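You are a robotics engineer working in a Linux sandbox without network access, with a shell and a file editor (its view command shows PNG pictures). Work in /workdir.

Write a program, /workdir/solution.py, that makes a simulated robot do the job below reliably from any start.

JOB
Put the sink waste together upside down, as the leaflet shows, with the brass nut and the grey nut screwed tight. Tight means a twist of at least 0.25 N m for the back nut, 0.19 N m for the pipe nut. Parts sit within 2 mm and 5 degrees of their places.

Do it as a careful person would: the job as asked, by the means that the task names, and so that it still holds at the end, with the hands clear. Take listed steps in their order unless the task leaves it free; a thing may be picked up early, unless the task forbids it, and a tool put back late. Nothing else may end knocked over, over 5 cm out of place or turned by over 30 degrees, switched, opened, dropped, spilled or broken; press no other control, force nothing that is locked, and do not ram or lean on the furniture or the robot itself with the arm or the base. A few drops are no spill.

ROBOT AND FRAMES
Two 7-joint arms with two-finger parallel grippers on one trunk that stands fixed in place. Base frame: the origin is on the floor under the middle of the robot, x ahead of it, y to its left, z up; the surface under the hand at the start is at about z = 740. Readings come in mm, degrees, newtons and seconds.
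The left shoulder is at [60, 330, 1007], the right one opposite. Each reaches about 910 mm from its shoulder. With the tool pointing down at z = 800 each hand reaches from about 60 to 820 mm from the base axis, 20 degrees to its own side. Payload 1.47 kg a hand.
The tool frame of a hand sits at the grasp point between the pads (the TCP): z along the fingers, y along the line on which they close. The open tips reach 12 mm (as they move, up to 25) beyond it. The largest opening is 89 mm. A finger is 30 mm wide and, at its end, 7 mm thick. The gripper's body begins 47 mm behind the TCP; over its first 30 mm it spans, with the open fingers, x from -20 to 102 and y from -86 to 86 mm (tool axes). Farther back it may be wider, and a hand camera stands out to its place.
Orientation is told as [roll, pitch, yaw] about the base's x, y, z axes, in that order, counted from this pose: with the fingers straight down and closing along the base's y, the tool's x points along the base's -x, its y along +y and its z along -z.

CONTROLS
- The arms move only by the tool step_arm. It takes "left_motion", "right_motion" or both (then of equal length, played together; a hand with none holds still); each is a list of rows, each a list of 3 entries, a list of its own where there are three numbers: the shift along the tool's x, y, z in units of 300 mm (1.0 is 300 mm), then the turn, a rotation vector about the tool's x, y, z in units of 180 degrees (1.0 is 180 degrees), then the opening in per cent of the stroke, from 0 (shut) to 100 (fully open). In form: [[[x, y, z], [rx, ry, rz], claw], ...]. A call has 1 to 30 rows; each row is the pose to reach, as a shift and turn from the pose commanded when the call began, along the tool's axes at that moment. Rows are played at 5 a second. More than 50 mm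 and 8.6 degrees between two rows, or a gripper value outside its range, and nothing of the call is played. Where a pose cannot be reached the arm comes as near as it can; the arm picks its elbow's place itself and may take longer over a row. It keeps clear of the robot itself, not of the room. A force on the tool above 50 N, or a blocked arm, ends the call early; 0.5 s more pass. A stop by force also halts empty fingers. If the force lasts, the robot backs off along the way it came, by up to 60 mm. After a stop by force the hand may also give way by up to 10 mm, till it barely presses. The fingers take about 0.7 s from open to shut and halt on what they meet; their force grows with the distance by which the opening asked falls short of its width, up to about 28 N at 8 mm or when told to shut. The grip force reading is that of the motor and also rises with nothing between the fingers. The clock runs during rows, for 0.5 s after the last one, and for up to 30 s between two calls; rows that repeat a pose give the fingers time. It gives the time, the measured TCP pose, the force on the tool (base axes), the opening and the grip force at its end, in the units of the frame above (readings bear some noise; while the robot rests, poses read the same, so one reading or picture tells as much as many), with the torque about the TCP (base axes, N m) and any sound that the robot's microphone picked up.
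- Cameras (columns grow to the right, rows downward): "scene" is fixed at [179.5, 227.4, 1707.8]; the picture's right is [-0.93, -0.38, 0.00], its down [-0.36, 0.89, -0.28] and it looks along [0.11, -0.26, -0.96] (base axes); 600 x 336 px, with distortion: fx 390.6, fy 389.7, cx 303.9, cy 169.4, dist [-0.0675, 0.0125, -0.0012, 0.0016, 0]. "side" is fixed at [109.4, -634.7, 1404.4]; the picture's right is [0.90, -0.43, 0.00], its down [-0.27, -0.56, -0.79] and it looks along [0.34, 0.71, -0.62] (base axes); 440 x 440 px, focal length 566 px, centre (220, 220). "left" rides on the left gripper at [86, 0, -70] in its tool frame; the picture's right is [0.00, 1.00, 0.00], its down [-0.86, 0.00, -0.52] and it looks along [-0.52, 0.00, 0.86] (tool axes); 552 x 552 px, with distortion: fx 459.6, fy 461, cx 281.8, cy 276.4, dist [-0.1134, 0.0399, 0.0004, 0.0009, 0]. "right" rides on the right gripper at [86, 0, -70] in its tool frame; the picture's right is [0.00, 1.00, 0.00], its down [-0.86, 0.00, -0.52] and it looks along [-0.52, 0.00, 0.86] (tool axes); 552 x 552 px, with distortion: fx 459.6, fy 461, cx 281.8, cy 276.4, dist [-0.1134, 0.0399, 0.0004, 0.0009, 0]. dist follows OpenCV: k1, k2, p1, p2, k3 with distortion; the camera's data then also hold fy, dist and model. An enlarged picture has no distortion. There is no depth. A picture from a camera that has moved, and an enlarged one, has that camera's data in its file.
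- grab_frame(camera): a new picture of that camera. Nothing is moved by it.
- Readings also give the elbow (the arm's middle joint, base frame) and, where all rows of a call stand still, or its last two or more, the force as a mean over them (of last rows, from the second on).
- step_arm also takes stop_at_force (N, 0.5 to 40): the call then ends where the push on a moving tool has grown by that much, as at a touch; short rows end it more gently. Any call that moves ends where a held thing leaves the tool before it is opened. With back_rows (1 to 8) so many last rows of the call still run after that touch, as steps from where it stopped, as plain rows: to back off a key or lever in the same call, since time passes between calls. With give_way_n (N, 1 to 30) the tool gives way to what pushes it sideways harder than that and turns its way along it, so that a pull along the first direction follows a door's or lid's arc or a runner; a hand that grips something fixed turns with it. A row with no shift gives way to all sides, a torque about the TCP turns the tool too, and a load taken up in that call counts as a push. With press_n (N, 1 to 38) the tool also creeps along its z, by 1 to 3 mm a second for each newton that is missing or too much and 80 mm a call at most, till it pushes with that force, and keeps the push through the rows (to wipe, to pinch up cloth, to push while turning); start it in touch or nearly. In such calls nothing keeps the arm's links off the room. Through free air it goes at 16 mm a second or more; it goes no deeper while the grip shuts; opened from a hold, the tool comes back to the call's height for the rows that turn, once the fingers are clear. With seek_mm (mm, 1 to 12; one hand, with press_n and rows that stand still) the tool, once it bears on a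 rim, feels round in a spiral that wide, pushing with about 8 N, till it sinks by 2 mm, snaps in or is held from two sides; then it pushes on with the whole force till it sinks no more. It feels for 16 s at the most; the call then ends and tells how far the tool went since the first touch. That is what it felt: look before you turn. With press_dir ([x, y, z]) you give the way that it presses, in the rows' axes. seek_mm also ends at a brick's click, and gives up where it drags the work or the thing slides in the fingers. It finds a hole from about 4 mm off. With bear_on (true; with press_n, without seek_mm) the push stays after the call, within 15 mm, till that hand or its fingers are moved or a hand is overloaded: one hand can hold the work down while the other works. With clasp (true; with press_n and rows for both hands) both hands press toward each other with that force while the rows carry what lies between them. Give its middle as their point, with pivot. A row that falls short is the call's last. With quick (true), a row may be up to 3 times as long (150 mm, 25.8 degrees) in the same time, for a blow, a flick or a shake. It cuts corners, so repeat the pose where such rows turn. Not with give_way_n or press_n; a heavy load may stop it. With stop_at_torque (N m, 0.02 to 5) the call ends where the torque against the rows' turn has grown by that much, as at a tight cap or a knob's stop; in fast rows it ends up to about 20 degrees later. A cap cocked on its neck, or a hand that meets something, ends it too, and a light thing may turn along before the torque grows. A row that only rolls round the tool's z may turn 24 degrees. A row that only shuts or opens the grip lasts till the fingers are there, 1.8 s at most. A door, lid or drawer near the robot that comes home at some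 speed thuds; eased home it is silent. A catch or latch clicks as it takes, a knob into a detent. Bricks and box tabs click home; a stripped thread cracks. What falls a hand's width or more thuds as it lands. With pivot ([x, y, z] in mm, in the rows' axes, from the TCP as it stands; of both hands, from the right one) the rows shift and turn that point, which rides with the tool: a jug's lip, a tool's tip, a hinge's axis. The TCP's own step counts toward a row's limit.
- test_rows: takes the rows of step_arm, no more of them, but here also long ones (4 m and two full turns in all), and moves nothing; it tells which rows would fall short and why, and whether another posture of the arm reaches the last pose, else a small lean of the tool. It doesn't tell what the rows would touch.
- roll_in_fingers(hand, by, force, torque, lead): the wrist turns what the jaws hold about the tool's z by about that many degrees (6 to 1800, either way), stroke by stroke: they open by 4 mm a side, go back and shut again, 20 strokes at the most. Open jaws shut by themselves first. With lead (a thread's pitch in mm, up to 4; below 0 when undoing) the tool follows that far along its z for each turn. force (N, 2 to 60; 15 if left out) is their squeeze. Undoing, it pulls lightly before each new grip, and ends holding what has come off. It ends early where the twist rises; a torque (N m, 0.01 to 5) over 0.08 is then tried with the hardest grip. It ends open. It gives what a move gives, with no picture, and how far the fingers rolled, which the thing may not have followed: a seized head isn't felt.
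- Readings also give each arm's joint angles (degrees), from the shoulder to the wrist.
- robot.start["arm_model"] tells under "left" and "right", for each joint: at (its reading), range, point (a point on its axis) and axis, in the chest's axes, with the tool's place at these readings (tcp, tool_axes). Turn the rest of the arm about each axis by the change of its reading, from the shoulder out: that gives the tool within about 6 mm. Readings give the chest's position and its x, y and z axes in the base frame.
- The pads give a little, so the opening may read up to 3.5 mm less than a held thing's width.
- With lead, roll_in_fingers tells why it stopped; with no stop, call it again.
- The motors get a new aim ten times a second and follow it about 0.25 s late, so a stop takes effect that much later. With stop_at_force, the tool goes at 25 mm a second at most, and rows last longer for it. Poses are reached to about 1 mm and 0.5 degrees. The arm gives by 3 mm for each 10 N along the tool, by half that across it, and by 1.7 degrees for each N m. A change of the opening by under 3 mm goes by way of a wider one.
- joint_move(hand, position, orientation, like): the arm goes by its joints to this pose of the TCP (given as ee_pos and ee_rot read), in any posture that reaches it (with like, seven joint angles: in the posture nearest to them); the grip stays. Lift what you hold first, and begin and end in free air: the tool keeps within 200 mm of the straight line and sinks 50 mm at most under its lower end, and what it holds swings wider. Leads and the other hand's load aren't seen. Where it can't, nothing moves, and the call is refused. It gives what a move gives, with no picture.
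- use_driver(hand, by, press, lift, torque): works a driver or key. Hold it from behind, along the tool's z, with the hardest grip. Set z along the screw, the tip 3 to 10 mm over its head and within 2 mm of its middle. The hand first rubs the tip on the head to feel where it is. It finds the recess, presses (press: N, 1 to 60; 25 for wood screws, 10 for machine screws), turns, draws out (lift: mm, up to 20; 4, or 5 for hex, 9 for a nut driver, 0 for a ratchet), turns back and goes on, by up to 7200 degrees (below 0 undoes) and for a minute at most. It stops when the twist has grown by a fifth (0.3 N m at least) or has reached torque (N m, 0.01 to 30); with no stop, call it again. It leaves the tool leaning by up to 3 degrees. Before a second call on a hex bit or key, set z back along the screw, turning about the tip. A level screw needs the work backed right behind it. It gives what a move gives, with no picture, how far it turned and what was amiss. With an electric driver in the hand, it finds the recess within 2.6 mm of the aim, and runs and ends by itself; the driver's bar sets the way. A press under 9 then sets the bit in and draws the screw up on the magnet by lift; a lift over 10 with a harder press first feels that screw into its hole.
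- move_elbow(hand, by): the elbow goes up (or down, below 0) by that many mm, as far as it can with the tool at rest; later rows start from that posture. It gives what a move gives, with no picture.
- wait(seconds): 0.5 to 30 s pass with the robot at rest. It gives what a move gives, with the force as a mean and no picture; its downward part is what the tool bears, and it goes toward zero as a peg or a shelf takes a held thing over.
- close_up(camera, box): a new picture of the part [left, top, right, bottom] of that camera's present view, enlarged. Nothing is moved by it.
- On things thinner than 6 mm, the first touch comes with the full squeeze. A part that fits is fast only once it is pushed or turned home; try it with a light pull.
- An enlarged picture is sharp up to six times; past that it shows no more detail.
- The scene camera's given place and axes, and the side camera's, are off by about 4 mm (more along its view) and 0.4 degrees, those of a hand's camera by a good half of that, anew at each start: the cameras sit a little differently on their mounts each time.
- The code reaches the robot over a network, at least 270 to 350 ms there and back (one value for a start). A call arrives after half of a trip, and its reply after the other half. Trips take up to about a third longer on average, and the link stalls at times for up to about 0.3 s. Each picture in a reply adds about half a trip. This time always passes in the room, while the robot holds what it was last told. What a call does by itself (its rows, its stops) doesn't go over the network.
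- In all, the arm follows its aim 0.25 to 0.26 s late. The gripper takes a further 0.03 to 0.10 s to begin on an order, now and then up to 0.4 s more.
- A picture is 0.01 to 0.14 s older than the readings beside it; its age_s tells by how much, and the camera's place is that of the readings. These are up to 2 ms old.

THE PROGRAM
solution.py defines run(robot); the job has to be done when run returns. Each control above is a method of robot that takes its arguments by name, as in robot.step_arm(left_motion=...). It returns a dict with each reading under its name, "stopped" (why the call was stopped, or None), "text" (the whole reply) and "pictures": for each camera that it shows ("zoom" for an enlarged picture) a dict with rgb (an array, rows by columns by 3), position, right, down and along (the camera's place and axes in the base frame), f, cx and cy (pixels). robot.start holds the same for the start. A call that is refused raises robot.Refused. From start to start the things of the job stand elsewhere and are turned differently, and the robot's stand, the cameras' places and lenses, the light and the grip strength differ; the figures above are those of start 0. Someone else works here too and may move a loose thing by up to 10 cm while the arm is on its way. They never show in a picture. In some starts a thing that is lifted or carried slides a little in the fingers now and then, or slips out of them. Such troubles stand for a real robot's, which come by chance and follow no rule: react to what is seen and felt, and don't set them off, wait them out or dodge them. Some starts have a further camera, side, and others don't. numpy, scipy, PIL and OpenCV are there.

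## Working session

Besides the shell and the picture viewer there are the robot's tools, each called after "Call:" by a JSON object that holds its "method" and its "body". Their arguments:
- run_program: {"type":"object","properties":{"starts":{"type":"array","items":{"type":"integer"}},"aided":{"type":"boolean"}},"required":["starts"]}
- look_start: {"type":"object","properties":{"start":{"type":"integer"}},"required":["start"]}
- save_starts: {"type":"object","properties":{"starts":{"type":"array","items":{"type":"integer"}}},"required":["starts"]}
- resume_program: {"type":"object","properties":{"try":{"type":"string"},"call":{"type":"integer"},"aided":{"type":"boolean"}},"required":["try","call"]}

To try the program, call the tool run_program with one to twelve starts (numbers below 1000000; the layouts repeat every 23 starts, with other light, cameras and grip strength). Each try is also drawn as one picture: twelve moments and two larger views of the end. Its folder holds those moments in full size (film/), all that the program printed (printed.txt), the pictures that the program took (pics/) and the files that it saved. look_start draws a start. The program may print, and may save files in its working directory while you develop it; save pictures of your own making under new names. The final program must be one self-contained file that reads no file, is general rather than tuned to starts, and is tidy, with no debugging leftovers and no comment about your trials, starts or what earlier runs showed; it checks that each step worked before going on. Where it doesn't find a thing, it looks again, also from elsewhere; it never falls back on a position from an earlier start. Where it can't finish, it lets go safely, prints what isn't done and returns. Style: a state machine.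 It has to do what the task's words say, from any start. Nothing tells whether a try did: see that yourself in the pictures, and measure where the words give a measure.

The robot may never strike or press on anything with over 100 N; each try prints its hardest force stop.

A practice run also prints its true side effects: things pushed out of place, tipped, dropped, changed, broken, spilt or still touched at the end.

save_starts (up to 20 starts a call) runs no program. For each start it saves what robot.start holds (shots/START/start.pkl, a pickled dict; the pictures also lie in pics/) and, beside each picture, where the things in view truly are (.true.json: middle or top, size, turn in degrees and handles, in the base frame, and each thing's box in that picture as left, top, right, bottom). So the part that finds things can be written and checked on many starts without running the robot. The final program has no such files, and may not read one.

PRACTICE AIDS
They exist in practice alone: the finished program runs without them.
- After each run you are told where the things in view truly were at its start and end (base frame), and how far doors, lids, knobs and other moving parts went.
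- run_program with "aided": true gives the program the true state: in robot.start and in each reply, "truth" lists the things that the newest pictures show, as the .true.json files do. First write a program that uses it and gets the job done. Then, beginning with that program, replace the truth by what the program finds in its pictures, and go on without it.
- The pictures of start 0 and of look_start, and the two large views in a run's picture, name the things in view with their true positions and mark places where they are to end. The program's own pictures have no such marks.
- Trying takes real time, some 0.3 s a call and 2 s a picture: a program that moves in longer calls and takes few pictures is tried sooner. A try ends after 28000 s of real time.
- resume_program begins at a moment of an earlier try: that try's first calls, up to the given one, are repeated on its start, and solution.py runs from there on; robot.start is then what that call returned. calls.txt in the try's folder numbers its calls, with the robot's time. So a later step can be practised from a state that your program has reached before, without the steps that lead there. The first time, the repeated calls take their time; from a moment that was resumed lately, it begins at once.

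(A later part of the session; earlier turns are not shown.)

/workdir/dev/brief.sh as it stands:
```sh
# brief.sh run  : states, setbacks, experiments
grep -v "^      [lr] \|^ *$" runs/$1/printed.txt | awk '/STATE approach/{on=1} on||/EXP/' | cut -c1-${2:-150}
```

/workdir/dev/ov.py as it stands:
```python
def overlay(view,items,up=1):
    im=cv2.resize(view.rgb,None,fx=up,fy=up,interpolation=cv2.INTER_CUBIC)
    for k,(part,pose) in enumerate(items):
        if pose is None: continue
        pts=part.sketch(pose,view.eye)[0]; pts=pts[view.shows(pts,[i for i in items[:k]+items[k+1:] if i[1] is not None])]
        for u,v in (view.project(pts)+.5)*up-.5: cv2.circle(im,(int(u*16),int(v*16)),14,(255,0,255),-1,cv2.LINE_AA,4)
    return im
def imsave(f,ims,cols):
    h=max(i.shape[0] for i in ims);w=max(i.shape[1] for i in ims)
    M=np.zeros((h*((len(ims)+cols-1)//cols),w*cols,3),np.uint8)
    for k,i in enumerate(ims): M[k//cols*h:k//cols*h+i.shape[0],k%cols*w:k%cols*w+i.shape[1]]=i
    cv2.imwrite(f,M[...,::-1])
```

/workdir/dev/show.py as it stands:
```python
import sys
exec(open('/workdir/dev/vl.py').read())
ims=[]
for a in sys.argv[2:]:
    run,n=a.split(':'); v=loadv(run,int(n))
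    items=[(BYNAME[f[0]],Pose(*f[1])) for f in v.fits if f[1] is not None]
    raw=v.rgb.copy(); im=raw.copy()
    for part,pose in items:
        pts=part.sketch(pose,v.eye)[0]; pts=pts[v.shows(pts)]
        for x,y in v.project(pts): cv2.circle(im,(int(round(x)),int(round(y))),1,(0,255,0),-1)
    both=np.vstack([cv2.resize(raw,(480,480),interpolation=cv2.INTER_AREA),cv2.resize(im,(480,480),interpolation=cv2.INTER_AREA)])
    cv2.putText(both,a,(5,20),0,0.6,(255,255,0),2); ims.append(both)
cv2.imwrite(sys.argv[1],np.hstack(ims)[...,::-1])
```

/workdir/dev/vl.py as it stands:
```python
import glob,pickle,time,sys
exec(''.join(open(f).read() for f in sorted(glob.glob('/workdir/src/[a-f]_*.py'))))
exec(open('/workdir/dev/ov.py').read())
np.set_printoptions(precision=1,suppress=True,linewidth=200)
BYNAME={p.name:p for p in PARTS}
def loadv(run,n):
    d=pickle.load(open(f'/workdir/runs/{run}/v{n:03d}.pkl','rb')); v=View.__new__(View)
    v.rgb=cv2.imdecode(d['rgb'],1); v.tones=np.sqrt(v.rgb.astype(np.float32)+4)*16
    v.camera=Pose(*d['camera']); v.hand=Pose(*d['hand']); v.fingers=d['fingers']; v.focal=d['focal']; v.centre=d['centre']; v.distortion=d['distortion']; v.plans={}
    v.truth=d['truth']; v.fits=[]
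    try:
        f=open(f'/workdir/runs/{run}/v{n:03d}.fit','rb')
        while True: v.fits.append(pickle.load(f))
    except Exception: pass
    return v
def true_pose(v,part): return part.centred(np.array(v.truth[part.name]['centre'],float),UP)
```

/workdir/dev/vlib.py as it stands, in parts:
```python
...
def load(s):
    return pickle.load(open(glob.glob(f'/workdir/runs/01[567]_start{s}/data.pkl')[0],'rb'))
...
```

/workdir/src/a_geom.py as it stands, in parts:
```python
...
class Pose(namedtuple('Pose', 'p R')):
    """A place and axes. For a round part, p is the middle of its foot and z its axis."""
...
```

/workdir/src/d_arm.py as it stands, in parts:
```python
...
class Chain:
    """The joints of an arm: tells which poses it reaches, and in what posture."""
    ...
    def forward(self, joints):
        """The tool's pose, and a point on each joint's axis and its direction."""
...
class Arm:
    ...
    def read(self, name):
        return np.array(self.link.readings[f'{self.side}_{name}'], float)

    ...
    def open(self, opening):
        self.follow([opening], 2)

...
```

```bash
cd /workdir && cat > /tmp/m/selfcol.py <<'EOF'
exec(open('/workdir/dev/vl.py').read())
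import re
st=pickle.load(open('/workdir/shots/0/start.pkl','rb'))
chest=Pose(np.array(st['chest position']),np.array(st['chest axes']).T)
ch={s:Chain(st['arm_model'][s],chest) for s in ('left','right')}
print({s:c.shoulder for s,c in ch.items()})
print(ch['left'].forward(np.array([-37,-33,0,128,0,84,-38.]))[1])
rows=[]
for f in sorted(glob.glob('/workdir/runs/03[3-5]*/printed.txt')):
    for l in open(f):
        m=re.match(r'\s+([lr]) (\w+) t([\d.]+) .* q \[([^\]]*)\]',l)
        if not m: continue
        s='left' if m[1]=='l' else 'right'; q=np.array(eval(m[4]),float)
        tool,pts,ax=ch[s].forward(q)
        o=ch['right' if s=='left' else 'left'].shoulder
        d=np.linalg.norm((pts-o)[:,:2],axis=1)
        rows.append((d[4:].min(),f[14:26],s,m[3],q,pts[5],pts[6],tool.p,'other arm' in l,'body' in l))
rows.sort(key=lambda r:r[0])
seen=set()
for r in rows[:260]:
    k=(r[1],round(r[0]/8),r[8])
    if k in seen: continue
    seen.add(k); print('%.0f'%r[0],*r[1:])
print()
for r in rows[260:]:
    if r[8]: print('%.0f'%r[0],*r[1:])
EOF
python /tmp/m/selfcol.py
```

```text
{'left': array([  59.9,  330. , 1007. ]), 'right': array([  60.1, -330. , 1007. ])}
[[  59.9  330.  1007. ]
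 [  59.9  330.  1007. ]
 [ -67.5  233.9 1252.7]
 [ -32.4  260.4 1281.3]
 [ 245.4  470.  1328.7]
 [ 245.4  470.  1328.7]
 [ 307.5  516.7 1233. ]]
136 035_start125 left 747.1 [ 82.  61.  -3.  75. -54. 100. 141.] [ 159.  -236.8  911. ] [ 248.6 -216.1  829. ] [ 354.9 -116.9  792.9] False False
138 035_start125 left 752.7 [ 82.  59.  -3.  77. -54. 100. 141.] [ 158.8 -233.3  920.8] [ 248.3 -212.5  838.7] [ 354.4 -113.   802.5] True False
140 035_start125 left 745.6 [ 83.  59.  -5.  77. -53.  99. 141.] [ 161.6 -232.9  921.6] [ 251.9 -212.7  840.1] [ 358.  -113.3  803.9] False False
141 035_start128 left 833.7 [ 80.  43.  -2.  67. -35. 124. 140.] [ 173.5 -245.4 1141.3] [ 239.7 -205.2 1045.4] [288.5 -79.5 980.1] False False
162 035_start130 right 543.1 [ 76.  54.   0.  57. -41. 119. 138.] [ 208.7  267.3 1086.3] [282.6 233.7 993.6] [341.  112.7 927.3] False False
164 035_start125 left 742.0 [ 84.  51.  -8.  86. -51.  91. 121.] [ 171.3 -209.9  955.9] [ 257.2 -199.   868.2] [ 363.9 -106.4  818.4] True False
164 035_start125 left 743.5 [ 84.  52.  -8.  86. -51.  91. 122.] [ 171.2 -208.9  946.3] [ 256.9 -196.5  858.7] [ 363.5 -103.1  810.3] False False
165 035_start128 left 804.8 [ 45.  64.  72.  63. -75. 150. 162.] [ 203.  -246.6 1144.3] [ 245.6 -203.8 1036.8] [295.9 -78.9 971.2] False False
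173 035_start130 right 470.9 [ 78.  38.  -2.  80. -37.  97. 137.] [ 189.2  215.5 1113.3] [ 256.9  216.3 1010.4] [329.1 125.  916. ] True False
173 035_start128 left 839.5 [ 43.  71.  71.  67. -74. 145. 169.] [ 213.1 -248.9 1065.3] [ 244.9 -201.9  955.9] [292.5 -75.4 891.3] True False
175 035_start130 right 573.8 [ 57.  64.  40.  56. -66. 129. 151.] [ 224.   268.9 1045.7] [283.3 233.1 943.9] [341.4 111.9 877.7] False False
181 035_start130 right 548.5 [ 50.  75.  62.  55. -85. 138. 155.] [ 230.4  269.9 1019.3] [285.5 231.7 915.9] [343.6 109.6 851.4] True False
183 035_start125 left 740.5 [ 81.  47.  -6.  90. -51.  88. 109.] [ 185.2 -195.7  972.4] [ 266.2 -188.1  879.8] [369.5 -97.1 820.6] False False
184 035_start130 right 607.6 [ 52.  81.  60.  51. -87. 135. 155.] [234.5 273.3 962.7] [288.8 233.2 859.7] [346.2 109.8 797. ] False False
196 033_start98/ right 504.8 [ 87.  46. -25.  66. -39. 119. -57.] [ 230.7  234.1 1138.7] [ 321.4  185.8 1070.8] [ 378.9   54.6 1027. ] False False
197 034_start117 left 434.5 [ 90.  50. -14. 100. -57.  97. 149.] [ 157.6 -158.8  906.4] [ 256.3 -126.   840.2] [369.5 -27.9 837.9] False False
197 033_start98/ right 494.8 [ 85.  57. -21.  70. -33. 109. -45.] [234.7 239.  997.6] [315.5 190.2 918.4] [374.5  59.3 875.8] False False
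201 035_start128 right 577.6 [ 78.  28.   0. 101. -39. 104. 147.] [ 163.6  158.  1085.7] [229.5 127.7 986.1] [298.4  11.7 921.1] False False
204 034_start117 left 452.0 [ 89.  51. -14. 100. -56.  97. 149.] [ 166.1 -155.2  897.9] [ 263.1 -118.3  831.3] [373.1 -16.7 829.4] False False
205 035_start128 right 632.7 [ 75.  48.   0.  94. -33.  96. 157.] [195.7 177.  941.8] [243.1 134.6 836.3] [293.6   9.2 771.7] False False
205 033_start98/ right 493.2 [ 85.  55. -22.  71. -33. 110. -45.] [ 241.2  234.6 1014.3] [321.8 184.  936. ] [377.9  51.8 893.5] False False
208 033_start107 right 401.5 [ 61.  25.  13.  99.  -6.  55. -13.] [ 217.8  142.  1127.4] [ 236.   218.8 1032.8] [235.9 223.5 883. ] False False
209 033_start104 left 480.2 [ 67.  32.   6. 104. -25.  41.  92.] [ 213.3 -138.9 1036.3] [ 236.1 -217.3  943.9] [ 272.6 -221.2  798.7] False False
210 035_start130 left 793.3 [ 70.  37.   2.  98.  -2.  44. -16.] [ 223.  -158.7 1022.2] [ 246.1 -233.   926.5] [ 247.4 -235.4  776.7] False False
211 033_start97/ left 804.4 [ 60.  29.  14. 108. -32.  42. -53.] [ 209.7 -123.7 1046. ] [ 227.7 -201.7  952.2] [ 267.1 -205.4  807.8] False False
212 033_start107 left 486.4 [ 58.  34.  16.  97. -12.  49.  -9.] [ 233.1 -155.9 1063. ] [ 248.7 -233.   968.2] [ 250.4 -237.   818.4] False False
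212 035_start128 right 628.1 [ 74.  43.   0.  95. -34.  99. 156.] [204.5 174.8 982.8] [255.2 132.9 878.5] [305.3   7.4 813.8] False False
215 033_start104 left 474.0 [ 66.  28.   7. 104. -23.  46.  90.] [ 213.5 -135.4 1070.9] [ 239.4 -211.7  977.6] [ 275.1 -212.2  832.1] False False
215 035_start130 left 782.1 [ 68.  25.   4.  91.  -2.  63. -16.] [ 226.4 -155.3 1170.3] [ 250.  -229.5 1074.7] [ 251.  -232.   924.9] True False
216 034_start117 left 756.7 [ 67.  34.   5. 104.  -4.  41. -14.] [ 220.3 -137.4 1018.7] [ 241.5 -212.4  923.3] [ 242.  -215.4  773.5] False False
217 033_start97/ left 806.8 [ 61.  32.  12. 108. -34.  40. -51.] [ 215.7 -123.2 1019.8] [ 232.8 -199.2  924.2] [ 273.5 -200.1  780.1] False False
218 034_start113 right 1267.2 [ 72.  32.   0.  74. -30.  81. 109.] [ 229.9  193.6 1207.7] [ 290.4  244.1 1113. ] [356.8 209.1 983.3] False False
218 033_start97/ left 811.5 [ 57.  19.  18. 104. -25.  56. -60.] [ 203.7 -120.1 1151.8] [ 232.5 -196.2 1059.2] [ 272.2 -196.3  914.7] True False
220 035_start130 left 787.4 [ 69.  32.   2.  98.  -1.  48. -16.] [ 230.4 -152.7 1067. ] [ 255.3 -228.1  972.7] [ 256.3 -233.3  823. ] False False
220 033_start107 left 479.6 [ 56.  24.  18.  92.  -8.  64. -13.] [ 232.9 -145.8 1180.7] [ 252.  -221.6 1085.4] [ 252.9 -224.7  935.6] True False
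224 035_start120 left 552.9 [ 72.  32.  -1.  73. -22.  96. 133.] [ 236.2 -191.7 1213.9] [ 286.5 -214.8 1103.8] [ 324.  -148.2  974.9] False False
224 033_start105 left 726.8 [ 68.  33.   3. 104.  -2.  42. -17.] [ 225.3 -135.3 1026.8] [ 249.  -209.4  931.2] [ 249.1 -212.3  781.4] False False
224 035_start127 right 319.9 [ 72.  46.   0.  92. -59.  81. 141.] [224.9 178.  970. ] [302.  182.7 874.1] [410.  104.6 805.6] False False
225 033_start97/ left 801.1 [ 57.  27.  16. 109. -32.  44. -53.] [ 217.5 -115.7 1058.7] [ 238.  -192.1  964.2] [ 277.7 -192.9  819.7] False False
225 034_start117 left 747.2 [ 67.  30.   4. 104.  -2.  44.  -1.] [ 226.1 -133.2 1052.8] [ 250.  -209.   958.6] [ 250.3 -214.7  808.9] False False
227 033_start101 left 481.7 [ 72.  21.   0. 115. -25.  40. -89.] [ 198.4  -95.7 1069.2] [ 225.7 -174.   977.9] [ 269.6 -177.4  834.8] False False
228 035_start127 right 313.2 [ 72.  34.   0.  94. -58.  88. 132.] [ 222.1  169.4 1070.7] [307.9 174.9 982.5] [414.9  93.2 916.7] False False
229 035_start125 left 568.8 [ 71.  26.   1. 119. -34.  33. -80.] [ 195.4  -83.9 1011.2] [ 213.1 -160.   915.9] [ 260.6 -162.   773.8] False False
229 033_start97/ left 794.3 [ 54.  15.  20. 105. -22.  57. -66.] [ 206.1 -105.7 1178.6] [ 236.9 -184.  1088.4] [ 273.9 -188.   943.4] True False
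230 033_start101 left 474.9 [ 73.  10.   0. 106. -18.  59. -97.] [ 190.   -94.9 1206. ] [ 227.9 -172.3 1117.8] [ 270.5 -175.8  974.2] False False
231 033_start102 left 446.8 [ 72.  26.  -1. 118. -29.  31.  93.] [ 202.4  -85.9 1015.8] [ 222.9 -166.2  924.6] [ 266.1 -173.5  781.3] False False
231 035_start137 right 655.1 [ 84.  57. -24.  73. -37. 100. 131.] [263.9 221.5 987.6] [353.  182.3 912. ] [425.5  58.4 869.4] False False
233 033_start105 left 714.9 [ 69.  19.   1.  93.   0.  68. -19.] [ 229.7 -131.3 1210.5] [ 255.3 -202.9 1113.5] [ 254.5 -203.2  963.7] False False
234 034_start119 left 523.2 [ 68.  24.   3. 114. -18.  39. -94.] [ 210.6  -98.1 1050.9] [ 236.1 -175.1  958. ] [ 264.4 -177.2  810.9] False False
235 035_start130 right 456.9 [ 71.  27.   0.  81. -22.  92. 135.] [ 232.2  170.8 1212. ] [ 280.6  196.9 1101.8] [318.1 133.4 971.4] False False
236 034_start119 left 520.8 [ 68.  22.   3. 114. -18.  41. -95.] [ 210.   -96.4 1066.7] [ 236.9 -173.1  973.9] [ 266.6 -174.7  827.1] False False
236 035_start121 left 665.0 [ 66.  19.   9.  93. -33.  78. 115.] [ 201.2 -140.2 1212.1] [ 254.8 -190.8 1113.3] [ 321.  -155.2  983.7] False False
237 033_start102 left 439.7 [ 71.  19.   0. 117. -25.  38.  87.] [ 202.9  -84.7 1074.4] [ 230.7 -165.8  985.8] [ 274.7 -173.8  842.8] False False
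238 035_start137 right 652.4 [ 82.  38. -14.  97. -44.  85.  91.] [ 227.   161.  1025.5] [305.2 150.  930.9] [392.8  50.5 861.1] False False
238 035_start127 left 642.3 [  66.   23.    4.   95.   -5.   60. -107.] [ 238.2 -138.7 1164.2] [ 267.2 -212.8 1070. ] [ 275.9 -215.4  920.5] False False
239 034_start113 left 984.3 [ 69.  32.   1.  74. -31.  81. 108.] [ 251.4 -185.9 1207.8] [ 314.3 -234.1 1113.3] [ 380.4 -196.6  984.3] False False
243 034_start115 right 471.9 [ 69.  25.   1. 115.   0.  38. -19.] [ 215.    93.5 1037.8] [241.5 168.3 943.5] [242.3 173.6 793.8] False False
248 035_start137 left 515.3 [ 68.  57.   0.  70. -51.  94. 136.] [ 282.8 -221.1  978.3] [ 362.5 -206.6  885.4] [ 445.9 -102.9  816.6] False False
248 034_start115 left 781.7 [ 65.  30.   4. 110.  -4.  39. -76.] [ 233.6 -108.3 1022.4] [ 259.2 -181.8  926.9] [ 261.5 -184.   777.1] False False
249 033_start102 left 434.7 [ 68.  11.   3. 112. -21.  52.  82.] [ 204.1  -82.3 1163.2] [ 241.2 -159.8 1074.7] [ 285.5 -162.8  931.6] False False
253 034_start115 left 769.5 [ 63.  16.   6. 104.  -2.  59. -78.] [ 233.3 -102.9 1170.7] [ 260.4 -175.9 1075.1] [ 261.6 -178.5  925.3] True False
253 034_start115 right 469.4 [ 67.  23.   2. 115.  -1.  40. -18.] [ 222.7   89.2 1053.6] [250.2 163.6 959.3] [251.7 168.6 809.6] False False
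253 034_start113 left 530.8 [ 66.  39.   3.  64. -33.  83. 105.] [ 278.8 -203.  1200.4] [ 345.4 -250.4 1108.2] [ 413.  -212.6  980. ] False False
253 035_start126 right 667.6 [ 69.  21.   1.  94. -35.  58.  87.] [ 231.5  136.7 1187.2] [ 284.6  213.6 1106.9] [361.9 215.2 978.6] False False
258 035_start127 right 363.5 [ 73.  42.  -5.  99. -65.  72. 137.] [242.5 147.3 973.2] [320.8 162.5 879.3] [439.2  99.1 813. ] False False
262 035_start127 right 360.1 [ 73.  34.  -5. 101. -64.  74. 132.] [ 240.6  141.  1034. ] [322.7 161.  944.3] [441.1  98.8 876.9] False False
264 033_start99/ left 487.5 [ 69.  32.   1. 106. -67. 109. -36.] [ 227.8 -126.6 1025. ] [325.6 -83.4 963.6] [422.5  30.9 961.6] False False
268 034_start113 left 709.5 [ 69.  12.   0. 107. -37.  54.  90.] [ 221.1  -89.5 1184.4] [ 272.6 -166.7 1103.3] [ 351.5 -168.7  976. ] False False
268 035_start125 left 773.4 [ 63.  17.   8.  98. -34.  74. 114.] [ 225.9 -118.8 1198.5] [ 282.  -168.4 1100.5] [ 348.9 -131.5  971.7] False False
269 033_start99/ left 491.3 [ 68.  41.   1. 104. -66. 106. -30.] [ 237.7 -128.5  957.6] [330.1 -80.2 891.8] [426.7  34.3 890.5] False False
269 033_start107 left 520.2 [ 67.  28.   0.  82. -28. 101. 138.] [ 268.  -159.8 1196.7] [ 323.1 -157.7 1086.5] [358.8 -65.1 974.2] False False
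269 035_start124 left 433.3 [ 58.  16.  14.  96. -26.  90. 138.] [ 224.9 -116.9 1221. ] [ 270.5 -142.3 1109.4] [309.  -77.3 980. ] False False
276 033_start107 left 525.3 [ 66.  34.   0.  89. -28.  89. 144.] [ 278.4 -160.3 1099. ] [ 327.2 -159.5  985.8] [363.1 -67.1 873.5] False False
277 033_start104 left 511.6 [ 66.  31.   0.  86. -28.  95. 141.] [ 278.2 -159.8 1144.7] [ 330.  -157.  1032.9] [365.  -63.2 921.4] False False
277 035_start124 left 431.8 [ 57.  16.  14.  97. -26.  89. 138.] [ 231.9 -113.1 1215. ] [ 277.5 -138.1 1103.2] [314.9 -72.6 973.8] False False
277 034_start109 right 258.2 [64. 48.  2. 73. -2. 58. 22.] [ 305.6  202.5 1054.2] [337.  273.6 958.6] [338.6 275.8 808.8] False False
278 034_start113 left 818.1 [ 66.  28.   0.  84. -33.  58.  81.] [ 275.8 -154.5 1184.6] [ 335.1 -231.3 1108.5] [ 412.  -233.9  980. ] False False
278 035_start122 right 563.7 [ 66.  27.   0.  81. -24.  91. 131.] [ 275.2  153.9 1212. ] [ 329.1  176.8 1103.7] [366.6 111.2 974.3] False False
285 034_start113 left 903.7 [ 58.  29.  10.  83. -39.  60.  84.] [ 284.2 -154.1 1184.2] [ 341.7 -230.8 1106.6] [ 419.9 -232.6  978.8] False False
286 033_start104 left 514.6 [ 65.  34.   0.  89. -28.  90. 144.] [ 286.9 -156.4 1099. ] [ 335.4 -152.6  985.7] [368.7 -57.6 874.8] False False
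286 033_start99/ left 466.3 [ 68.  31.   4. 120. -77.  99. -27.] [195.6 -77.8 969.6] [295.4 -52.5 901.7] [419.2  31.8 900.9] False False
287 034_start109 right 262.1 [63. 51.  2. 71. -1. 57. 21.] [ 317.7  203.3 1034.9] [349.7 274.2 939.3] [349.2 277.4 789.5] False False
293 034_start119 left 511.3 [  62.    7.    4.  109.  -12.   59. -108.] [ 236.5  -61.5 1211.1] [ 278.7 -135.4 1121.8] [ 307.8 -138.1  974.9] False False
293 035_start121 left 670.7 [ 58.  11.   9. 107. -38.  55.  88.] [ 240.5  -77.6 1193.2] [ 294.4 -153.5 1112.4] [ 372.5 -153.6  984.6] False False
294 034_start117 left 372.1 [  61.    0.    7.  125.  -13.   50. -103.] [ 201.4  -20.  1167. ] [ 238.4  -96.2 1077.5] [ 267.9 -100.1  930.7] False False
294 035_start125 left 555.7 [  65.    7.    1.  118.  -20.   48. -103.] [ 228.3  -46.9 1158.5] [ 270.6 -124.4 1072.4] [ 314.1 -129.2  929.2] False False
294 033_start99/ left 471.5 [ 68.  16.   4. 122. -78. 101. -39.] [ 191.5  -66.7 1071.8] [ 298.8  -53.1 1012.7] [ 422.4   31.5 1010.7] False False
296 035_start128 right 652.7 [ 69.   8.   0. 110. -32.  70. 113.] [ 214.6   73.  1197.4] [ 270.5  122.7 1099.5] [336.3  85.9 970.1] False False
296 034_start109 right 583.3 [ 52.  19.  14. 128.  -8.  32. -60.] [ 227.1   29.5 1025.4] [251.4 104.7 930.9] [252.7 109.2 781.1] False False
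297 033_start98/ right 201.7 [ 61.  40.   3.  89.  -2.  51. -24.] [ 305.1  155.2 1042.7] [337.2 224.1 945.8] [336.4 224.7 796. ] False False
```

```bash
cd /workdir && sh dev/brief.sh 035_start125 | awk '/EXP FLIP/{on=1} on' | grep -v "sink waste" | head -70; echo; sh dev/brief.sh 035_start129 | grep -v "sink waste" | head -50; echo;  grep -v "^ *$" runs/035_start125/printed.txt | grep -B14 -A25 "sticks" | cut -c1-220
```

```text
EXP FLIP pipe nut
STATE grasp pipe nut t642.5 cpu126
STATE set_down pipe nut t648.7 cpu126
STATE find_part pipe nut t663.2 cpu127
    SEE v78 pipe nut 0.27 [317.3   9.4 752.4] tilt 18.9 err [-67.7 -91.6 -22.6] tilt 90
    SEE v79 pipe nut 0.55 [319.3 171.4 769.3] tilt 95.1 err [-65.7  70.4  -5.7] tilt 90
    SEE v80 pipe nut 0.42 [321.3 -27.3 781.7] tilt 95.0 err [ -63.7 -128.3    6.7] tilt 90
    SEE v81 pipe nut 0.38 [320.4  65.4 775. ] tilt 93.9 err [-64.6 -35.6   0. ] tilt 90
    SEE v83 pipe nut 0.53 [319.7 179.1 769.9] tilt 95.6 err [-65.3  78.1  -5.1] tilt 90
    SEE v84 pipe nut 0.40 [319.6 115.6 768.4] tilt 95.6 err [-65.4  14.6  -6.6] tilt 90
    SEE v85 pipe nut 0.63 [385.4 101.9 778.2] tilt 89.8 err [0.4 0.9 3.2] tilt 90
STATE approach pipe nut t686.8 cpu148
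    SEE v86 pipe nut 0.51 [386.1 100.8 776.4] tilt 90.0 err [ 1.1 -0.2  1.4] tilt 90
    SEE v88 pipe nut 0.51 [385.9 100.8 776.3] tilt 90.1 err [ 0.9 -0.2  1.3] tilt 90
STATE grasp pipe nut t706.0 cpu156
STATE align pipe nut t722.1 cpu156
    SEE v89 pipe nut 0.58 [435.8  -9.7 923.8] tilt 0.2 err [-0.2 -0.7 -0.2] tilt 180
    SEE v89 pipe nut 0.80 [435.7  -9.7 924. ] tilt 179.2 err [-0.3 -0.7 -0. ] tilt 180
    SEE v89 tail pipe 0.69 [433.7  -9.2 844.1] tilt 0.0 err [-0.3 -1.2  1.1] tilt 0
STATE align pipe nut t729.2 cpu159
STATE set_down pipe nut t729.2 cpu159
STATE find_part pipe nut t751.2 cpu160
Setback: the left arm does not get to its place
STATE recover pipe nut t755.9 cpu161
STATE find_stack pipe nut t755.9 cpu161
Setback: the left arm does not get to its place
STATE recover pipe nut t760.4 cpu161
STATE find_stack pipe nut t760.4 cpu161
    SEE v91 back nut 0.73 [434.3  -9.1 769.2] tilt 0.0 err [ 0.3 -1.1  2.2] tilt 0
STATE check pipe nut t764.0 cpu162
    SEE v92 pipe nut 0.22 [434.7 -10.4 801.8] tilt 2.6 err [56.7 82.6 26.8] tilt 90
STATE find_part pipe nut t769.3 cpu162
    SEE v94 pipe nut 0.53 [ 320.9 -191.6  769.2] tilt 97.9 err [-57.1 -98.6  -5.8] tilt 90
    SEE v95 pipe nut 0.27 [323.2 -85.6 781.1] tilt 97.8 err [-54.8   7.4   6.1] tilt 90
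    SEE v96 pipe nut 0.28 [322.4 -69.1 775.7] tilt 97.8 err [-55.6  23.9   0.7] tilt 90
    SEE v98 pipe nut 0.26 [318.    9.3 754.7] tilt 19.2 err [-60.  102.3 -20.3] tilt 90
    SEE v99 pipe nut 0.50 [321.2 177.5 768.6] tilt 97.5 err [-56.8 270.5  -6.4] tilt 90
    SEE v100 pipe nut 0.39 [322.3  70.9 774.4] tilt 97.7 err [-55.7 163.9  -0.6] tilt 90
    SEE v102 pipe nut 0.44 [554.1 193.3 774.8] tilt 94.5 err [176.1 286.3  -0.2] tilt 90
    SEE v103 pipe nut 0.62 [541.6 180.5 767. ] tilt 97.1 err [163.6 273.5  -8. ] tilt 90
STATE approach pipe nut t801.1 cpu188
    SEE v104 pipe nut 0.60 [538.7 179.9 767. ] tilt 101.2 err [160.7 272.9  -8. ] tilt 90
STATE approach pipe nut t826.2 cpu190
    SEE v105 pipe nut 0.60 [540.7 179.5 767.9] tilt 95.2 err [162.7 272.5  -7.1] tilt 90
STATE grasp pipe nut t829.2 cpu190
Setback: the fingers did not close on the pipe nut
STATE recover pipe nut t837.2 cpu190
STATE find_stack pipe nut t839.1 cpu190
    SEE v107 back nut 0.78 [433.3  -8.6 769. ] tilt 0.0 err [-0.7 -0.6  2. ] tilt 0
STATE check pipe nut t845.7 cpu191
    SEE v108 pipe nut 0.28 [430.8  -6.3 813.8] tilt 9.2 err [52.8 86.7 38.8] tilt 90
STATE approach pipe nut t849.8 cpu192
    SEE v109 pipe nut 0.59 [539.8 180.4 760.8] tilt 101.2 err [161.8 273.4 -14.2] tilt 90
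    SEE v111 pipe nut 0.48 [550.7 192.1 774.6] tilt 97.7 err [172.7 285.1  -0.4] tilt 90
    SEE v112 pipe nut 0.36 [585.2 190.2 787.6] tilt 97.7 err [207.2 283.2  12.6] tilt 90
STATE approach pipe nut t862.4 cpu199
Setback: there is no way to take the pipe nut
STATE recover pipe nut t862.4 cpu199
STATE find_stack pipe nut t862.4 cpu199
    SEE v114 back nut 0.75 [433.3  -8.6 770.1] tilt 0.0 err [-0.7 -0.6  3.1] tilt 0
STATE check pipe nut t877.0 cpu200
    SEE v115 pipe nut 0.27 [432.   -5.4 814.5] tilt 8.5 err [54.  87.6 39.5] tilt 90
STATE approach pipe nut t881.7 cpu200
Setback: there is no way to take the pipe nut
STATE recover pipe nut t881.7 cpu200
STATE find_stack pipe nut t881.7 cpu200
    SEE v117 back nut 0.76 [433.8  -8.4 770.4] tilt 0.0 err [-0.2 -0.4  3.4] tilt 0
STATE check pipe nut t885.8 cpu201
    SEE v118 pipe nut 0.34 [429.6  -8.4 812.3] tilt 8.1 err [51.6 84.6 37.3] tilt 90
STATE approach pipe nut t889.5 cpu202

EXP drops ['fibre washer', 'collar seal', 'rubber washer'] flips ['back nut', 'cone seal', 'trap nut', 'pipe nut']
STATE approach rubber washer t157.8 cpu69
    SEE v38 rubber washer 0.85 [480.7 225.8 758.6] tilt 0.2 err [0.7 0.8 0.6] tilt 0
STATE grasp rubber washer t170.8 cpu72
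STATE align rubber washer t177.2 cpu72
EXP DROP rubber washer row 7 of 15 height 33
Setback: dropped on purpose
STATE recover rubber washer t183.5 cpu72
STATE find_stack rubber washer t185.6 cpu72
STATE check rubber washer t189.6 cpu73
    SEE v41 rubber washer 0.13 [433.9  41.9 767.6] tilt 2.1 err [ -19.1 -102.1    4.6] tilt 22
STATE find_part rubber washer t195.7 cpu74
    SEE v43 rubber washer 0.82 [453.  144.  762.4] tilt 21.4 err [ 0.  -0.  -0.6] tilt 22
STATE approach rubber washer t199.8 cpu76
    SEE v44 rubber washer 0.69 [452.4 143.7 762.4] tilt 21.7 err [-0.6 -0.3 -0.6] tilt 22
STATE grasp rubber washer t218.4 cpu81
STATE align rubber washer t226.0 cpu81
    SEE v45 rubber washer 0.74 [438.1  28.  816.5] tilt 1.4 err [0.1 1.  0.5] tilt 1
STATE insert rubber washer t231.2 cpu82
STATE check rubber washer t240.4 cpu82
    SEE v46 rubber washer 0.77 [428.7  39.8 753.2] tilt 0.1 err [-0.3 -0.2  0.2] tilt 0
STATE approach fibre washer t244.1 cpu83
    SEE v47 fibre washer 0.78 [384.9 224.9 758.1] tilt 0.2 err [-0.1 -0.1  0.1] tilt 0
STATE grasp fibre washer t257.7 cpu85
STATE align fibre washer t263.7 cpu85
EXP DROP fibre washer row 10 of 15 height 48
Setback: dropped on purpose
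STATE recover fibre washer t270.6 cpu85
STATE find_stack fibre washer t272.6 cpu85
STATE check fibre washer t276.5 cpu86
    SEE v50 fibre washer 0.00 None None 
STATE find_part fibre washer t283.6 cpu87
    SEE v52 fibre washer 0.75 [410.3 119.1 750.6] tilt 1.5 err [0.3 0.1 0.6] tilt 0
STATE approach fibre washer t287.5 cpu88
Setback: there is no way to take the fibre washer
STATE recover fibre washer t287.5 cpu89
STATE find_stack fibre washer t287.5 cpu89
STATE check fibre washer t292.8 cpu90
    SEE v55 fibre washer 0.00 None None 
STATE approach fibre washer t298.5 cpu90
Setback: there is no way to take the fibre washer
STATE recover fibre washer t298.5 cpu91
STATE find_stack fibre washer t298.5 cpu91
STATE check fibre washer t302.5 cpu92
    SEE v58 fibre washer 0.00 None None 
STATE approach fibre washer t311.7 cpu92
Setback: there is no way to take the fibre washer
STATE recover fibre washer t311.7 cpu93
STATE find_stack fibre washer t311.7 cpu93
STATE check fibre washer t315.9 cpu94

      l step_11 t568.8 [252.8, -163.9, 771.7] [-0.2, -18.8, -2.1] F [0.3, 0.9, 0.2] T [-0.01, 0.0, 0.02] g 48.0 0.0 q [71, 26, 1, 119, -34, 33, -80]   _force=6.00
      l step_3 t570.7 [252.7, -163.9, 771.7] [-0.2, -18.8, -2.1] F [-0.11, 0.07, 0.05] T [0.0, -0.01, -0.01] g 31.3 28.2 q [71, 26, 1, 119, -34, 33, -80]   
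STATE align tail pipe t570.7 cpu119
      l step_23 t576.6 [439.2, 4.1, 891.7] [1.0, 75.2, 58.9] F [0.5, 0.5, -0.5] T [-0.01, 0.02, 0.0] g 31.3 28.4 q [10, 31, 4, 109, 65, 88, -142]   
    SEE v72 tail pipe 0.77 [431.9  -8.5 869.7] tilt 0.7 err [ 0.9 -0.5  0.7] tilt 1
    SEE v72 tail pipe 0.61 [431.6  -8.7 869.1] tilt 0.2 err [ 0.6 -0.7  0.1] tilt 1
    SEE v72 collar seal 0.70 [432.   -9.3 791.4] tilt 0.0 err [ 1.   0.7 -2.6] tilt 0
STATE insert tail pipe t576.6 cpu120
      l step_4 t579.1 [437.3, 3.3, 872.6] [0.1, 74.2, 58.0] F [0.5, 0.1, 0.0] T [0.0, 0.0, 0.0] g 31.3 27.5 q [10, 32, 4, 110, 65, 86, -144]   
      l step_8 t581.6 [438.7, 3.6, 866.0] [-0.4, 74.7, 57.4] F [0.1, -0.6, 0.9] T [-0.02, 0.02, -0.01] g 31.3 27.9 q [10, 34, 4, 109, 64, 86, -144] STOP8 TOUCH  _force=12.00
      l step_3 t583.0 [438.7, 3.4, 866.8] [-0.4, 74.7, 57.3] F [0.4, -0.9, 0.3] T [-0.01, 0.01, -0.01] g 31.3 28.6 q [10, 34, 4, 109, 64, 86, -144]   
      l step_5 t584.9 [438.8, 3.5, 865.8] [-0.3, 74.7, 57.4] F [-0.3, 0.7, 0.4] T [0.03, 0.04, -0.01] g 31.3 28.5 q [10, 34, 4, 109, 64, 86, -144] STOP5 TOUCH  _force=12.00
      l step_1 t602.4 [442.9, 4.6, 865.6] [-0.5, 74.8, 56.0] F [-0.23, 0.29, 7.75] T [0.08, 0.14, -0.06] g 31.3 28.2 q [8, 35, 6, 107, 62, 86, -144]  ['the left tool went since the first touch: [4.0, 1.1, -0.2]'] ress_n=
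      l step_2 t603.6 [440.7, 3.9, 865.5] [-0.5, 74.8, 56.9] F [-0.3, 0.3, 0.2] T [-0.01, 0.03, 0.0] g 31.3 27.1 q [8, 34, 6, 108, 63, 85, -144]   
Setback: the tail pipe sticks on its way down
STATE recover tail pipe t603.6 cpu120
STATE find_stack tail pipe t603.6 cpu120
      l step_12 t607.1 [461.0, 4.8, 893.9] [0.2, 30.7, 31.4] F [0.6, 0.2, -0.5] T [0.01, 0.0, 0.0] g 31.3 26.9 q [24, 24, 3, 97, 25, 75, -130]   
      l step_3 t608.5 [462.1, 4.7, 892.0] [0.0, 31.2, 29.8] F [0.3, 0.0, -0.33] T [0.02, 0.0, 0.0] g 31.3 27.5 q [24, 25, 3, 96, 25, 76, -132]   
    SEE v74 back nut 0.44 [434.1  -8.7 769.6] tilt 0.0 err [ 0.1 -0.7  2.6] tilt 0
    SEE v74 back nut 0.42 [433.8  -8.7 767.4] tilt 0.0 err [-0.2 -0.7  0.4] tilt 0
    SEE v74 back nut 0.00 None None 
    SEE v74 back nut 0.00 None None 
    SEE v74 back nut 0.00 None None 
    SEE v74 back nut 0.00 None None 
    SEE v74 back nut 0.00 None None 
    SEE v74 back nut 0.00 None None 
    SEE v74 back nut 0.00 None None 
    SEE v74 back nut 0.00 None None 
    SEE v74 back nut 0.00 None None 
    SEE v74 back nut 0.00 None None 
    SEE v74 back nut 0.00 None None 
    SEE v74 back nut 0.00 None None 
STATE align tail pipe t608.5 cpu121
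      l step_12 t614.5 [441.4, 3.6, 891.2] [0.9, 74.9, 58.5] F [0.1, 0.4, -0.8] T [-0.02, -0.01, 0.0] g 31.3 28.2 q [8, 31, 6, 109, 64, 87, -141]   
    SEE v75 tail pipe 0.77 [433.8  -8.2 869.4] tilt 0.4 err [ 0.8 -0.2  0.4] tilt 0
    SEE v75 tail pipe 0.69 [433.7  -8.3 869.6] tilt 0.5 err [ 0.7 -0.3  0.6] tilt 0
    SEE v75 collar seal 0.55 [434.6  -7.7 797. ] tilt 0.0 err [1.6 0.3 3. ] tilt 0
    SEE v75 collar seal 0.51 [434.   -8.1 794.4] tilt 0.0 err [ 1.  -0.1  0.4] tilt 0
    SEE v75 collar seal 0.34 [439.8  -4.7 794.9] tilt 0.0 err [6.8 3.3 0.9] tilt 0
```

```bash
cd /workdir && python dev/show.py view/a.png 035_start125:79 035_start125:85 035_start125:103 035_start125:104
```

```text
(no output)
```

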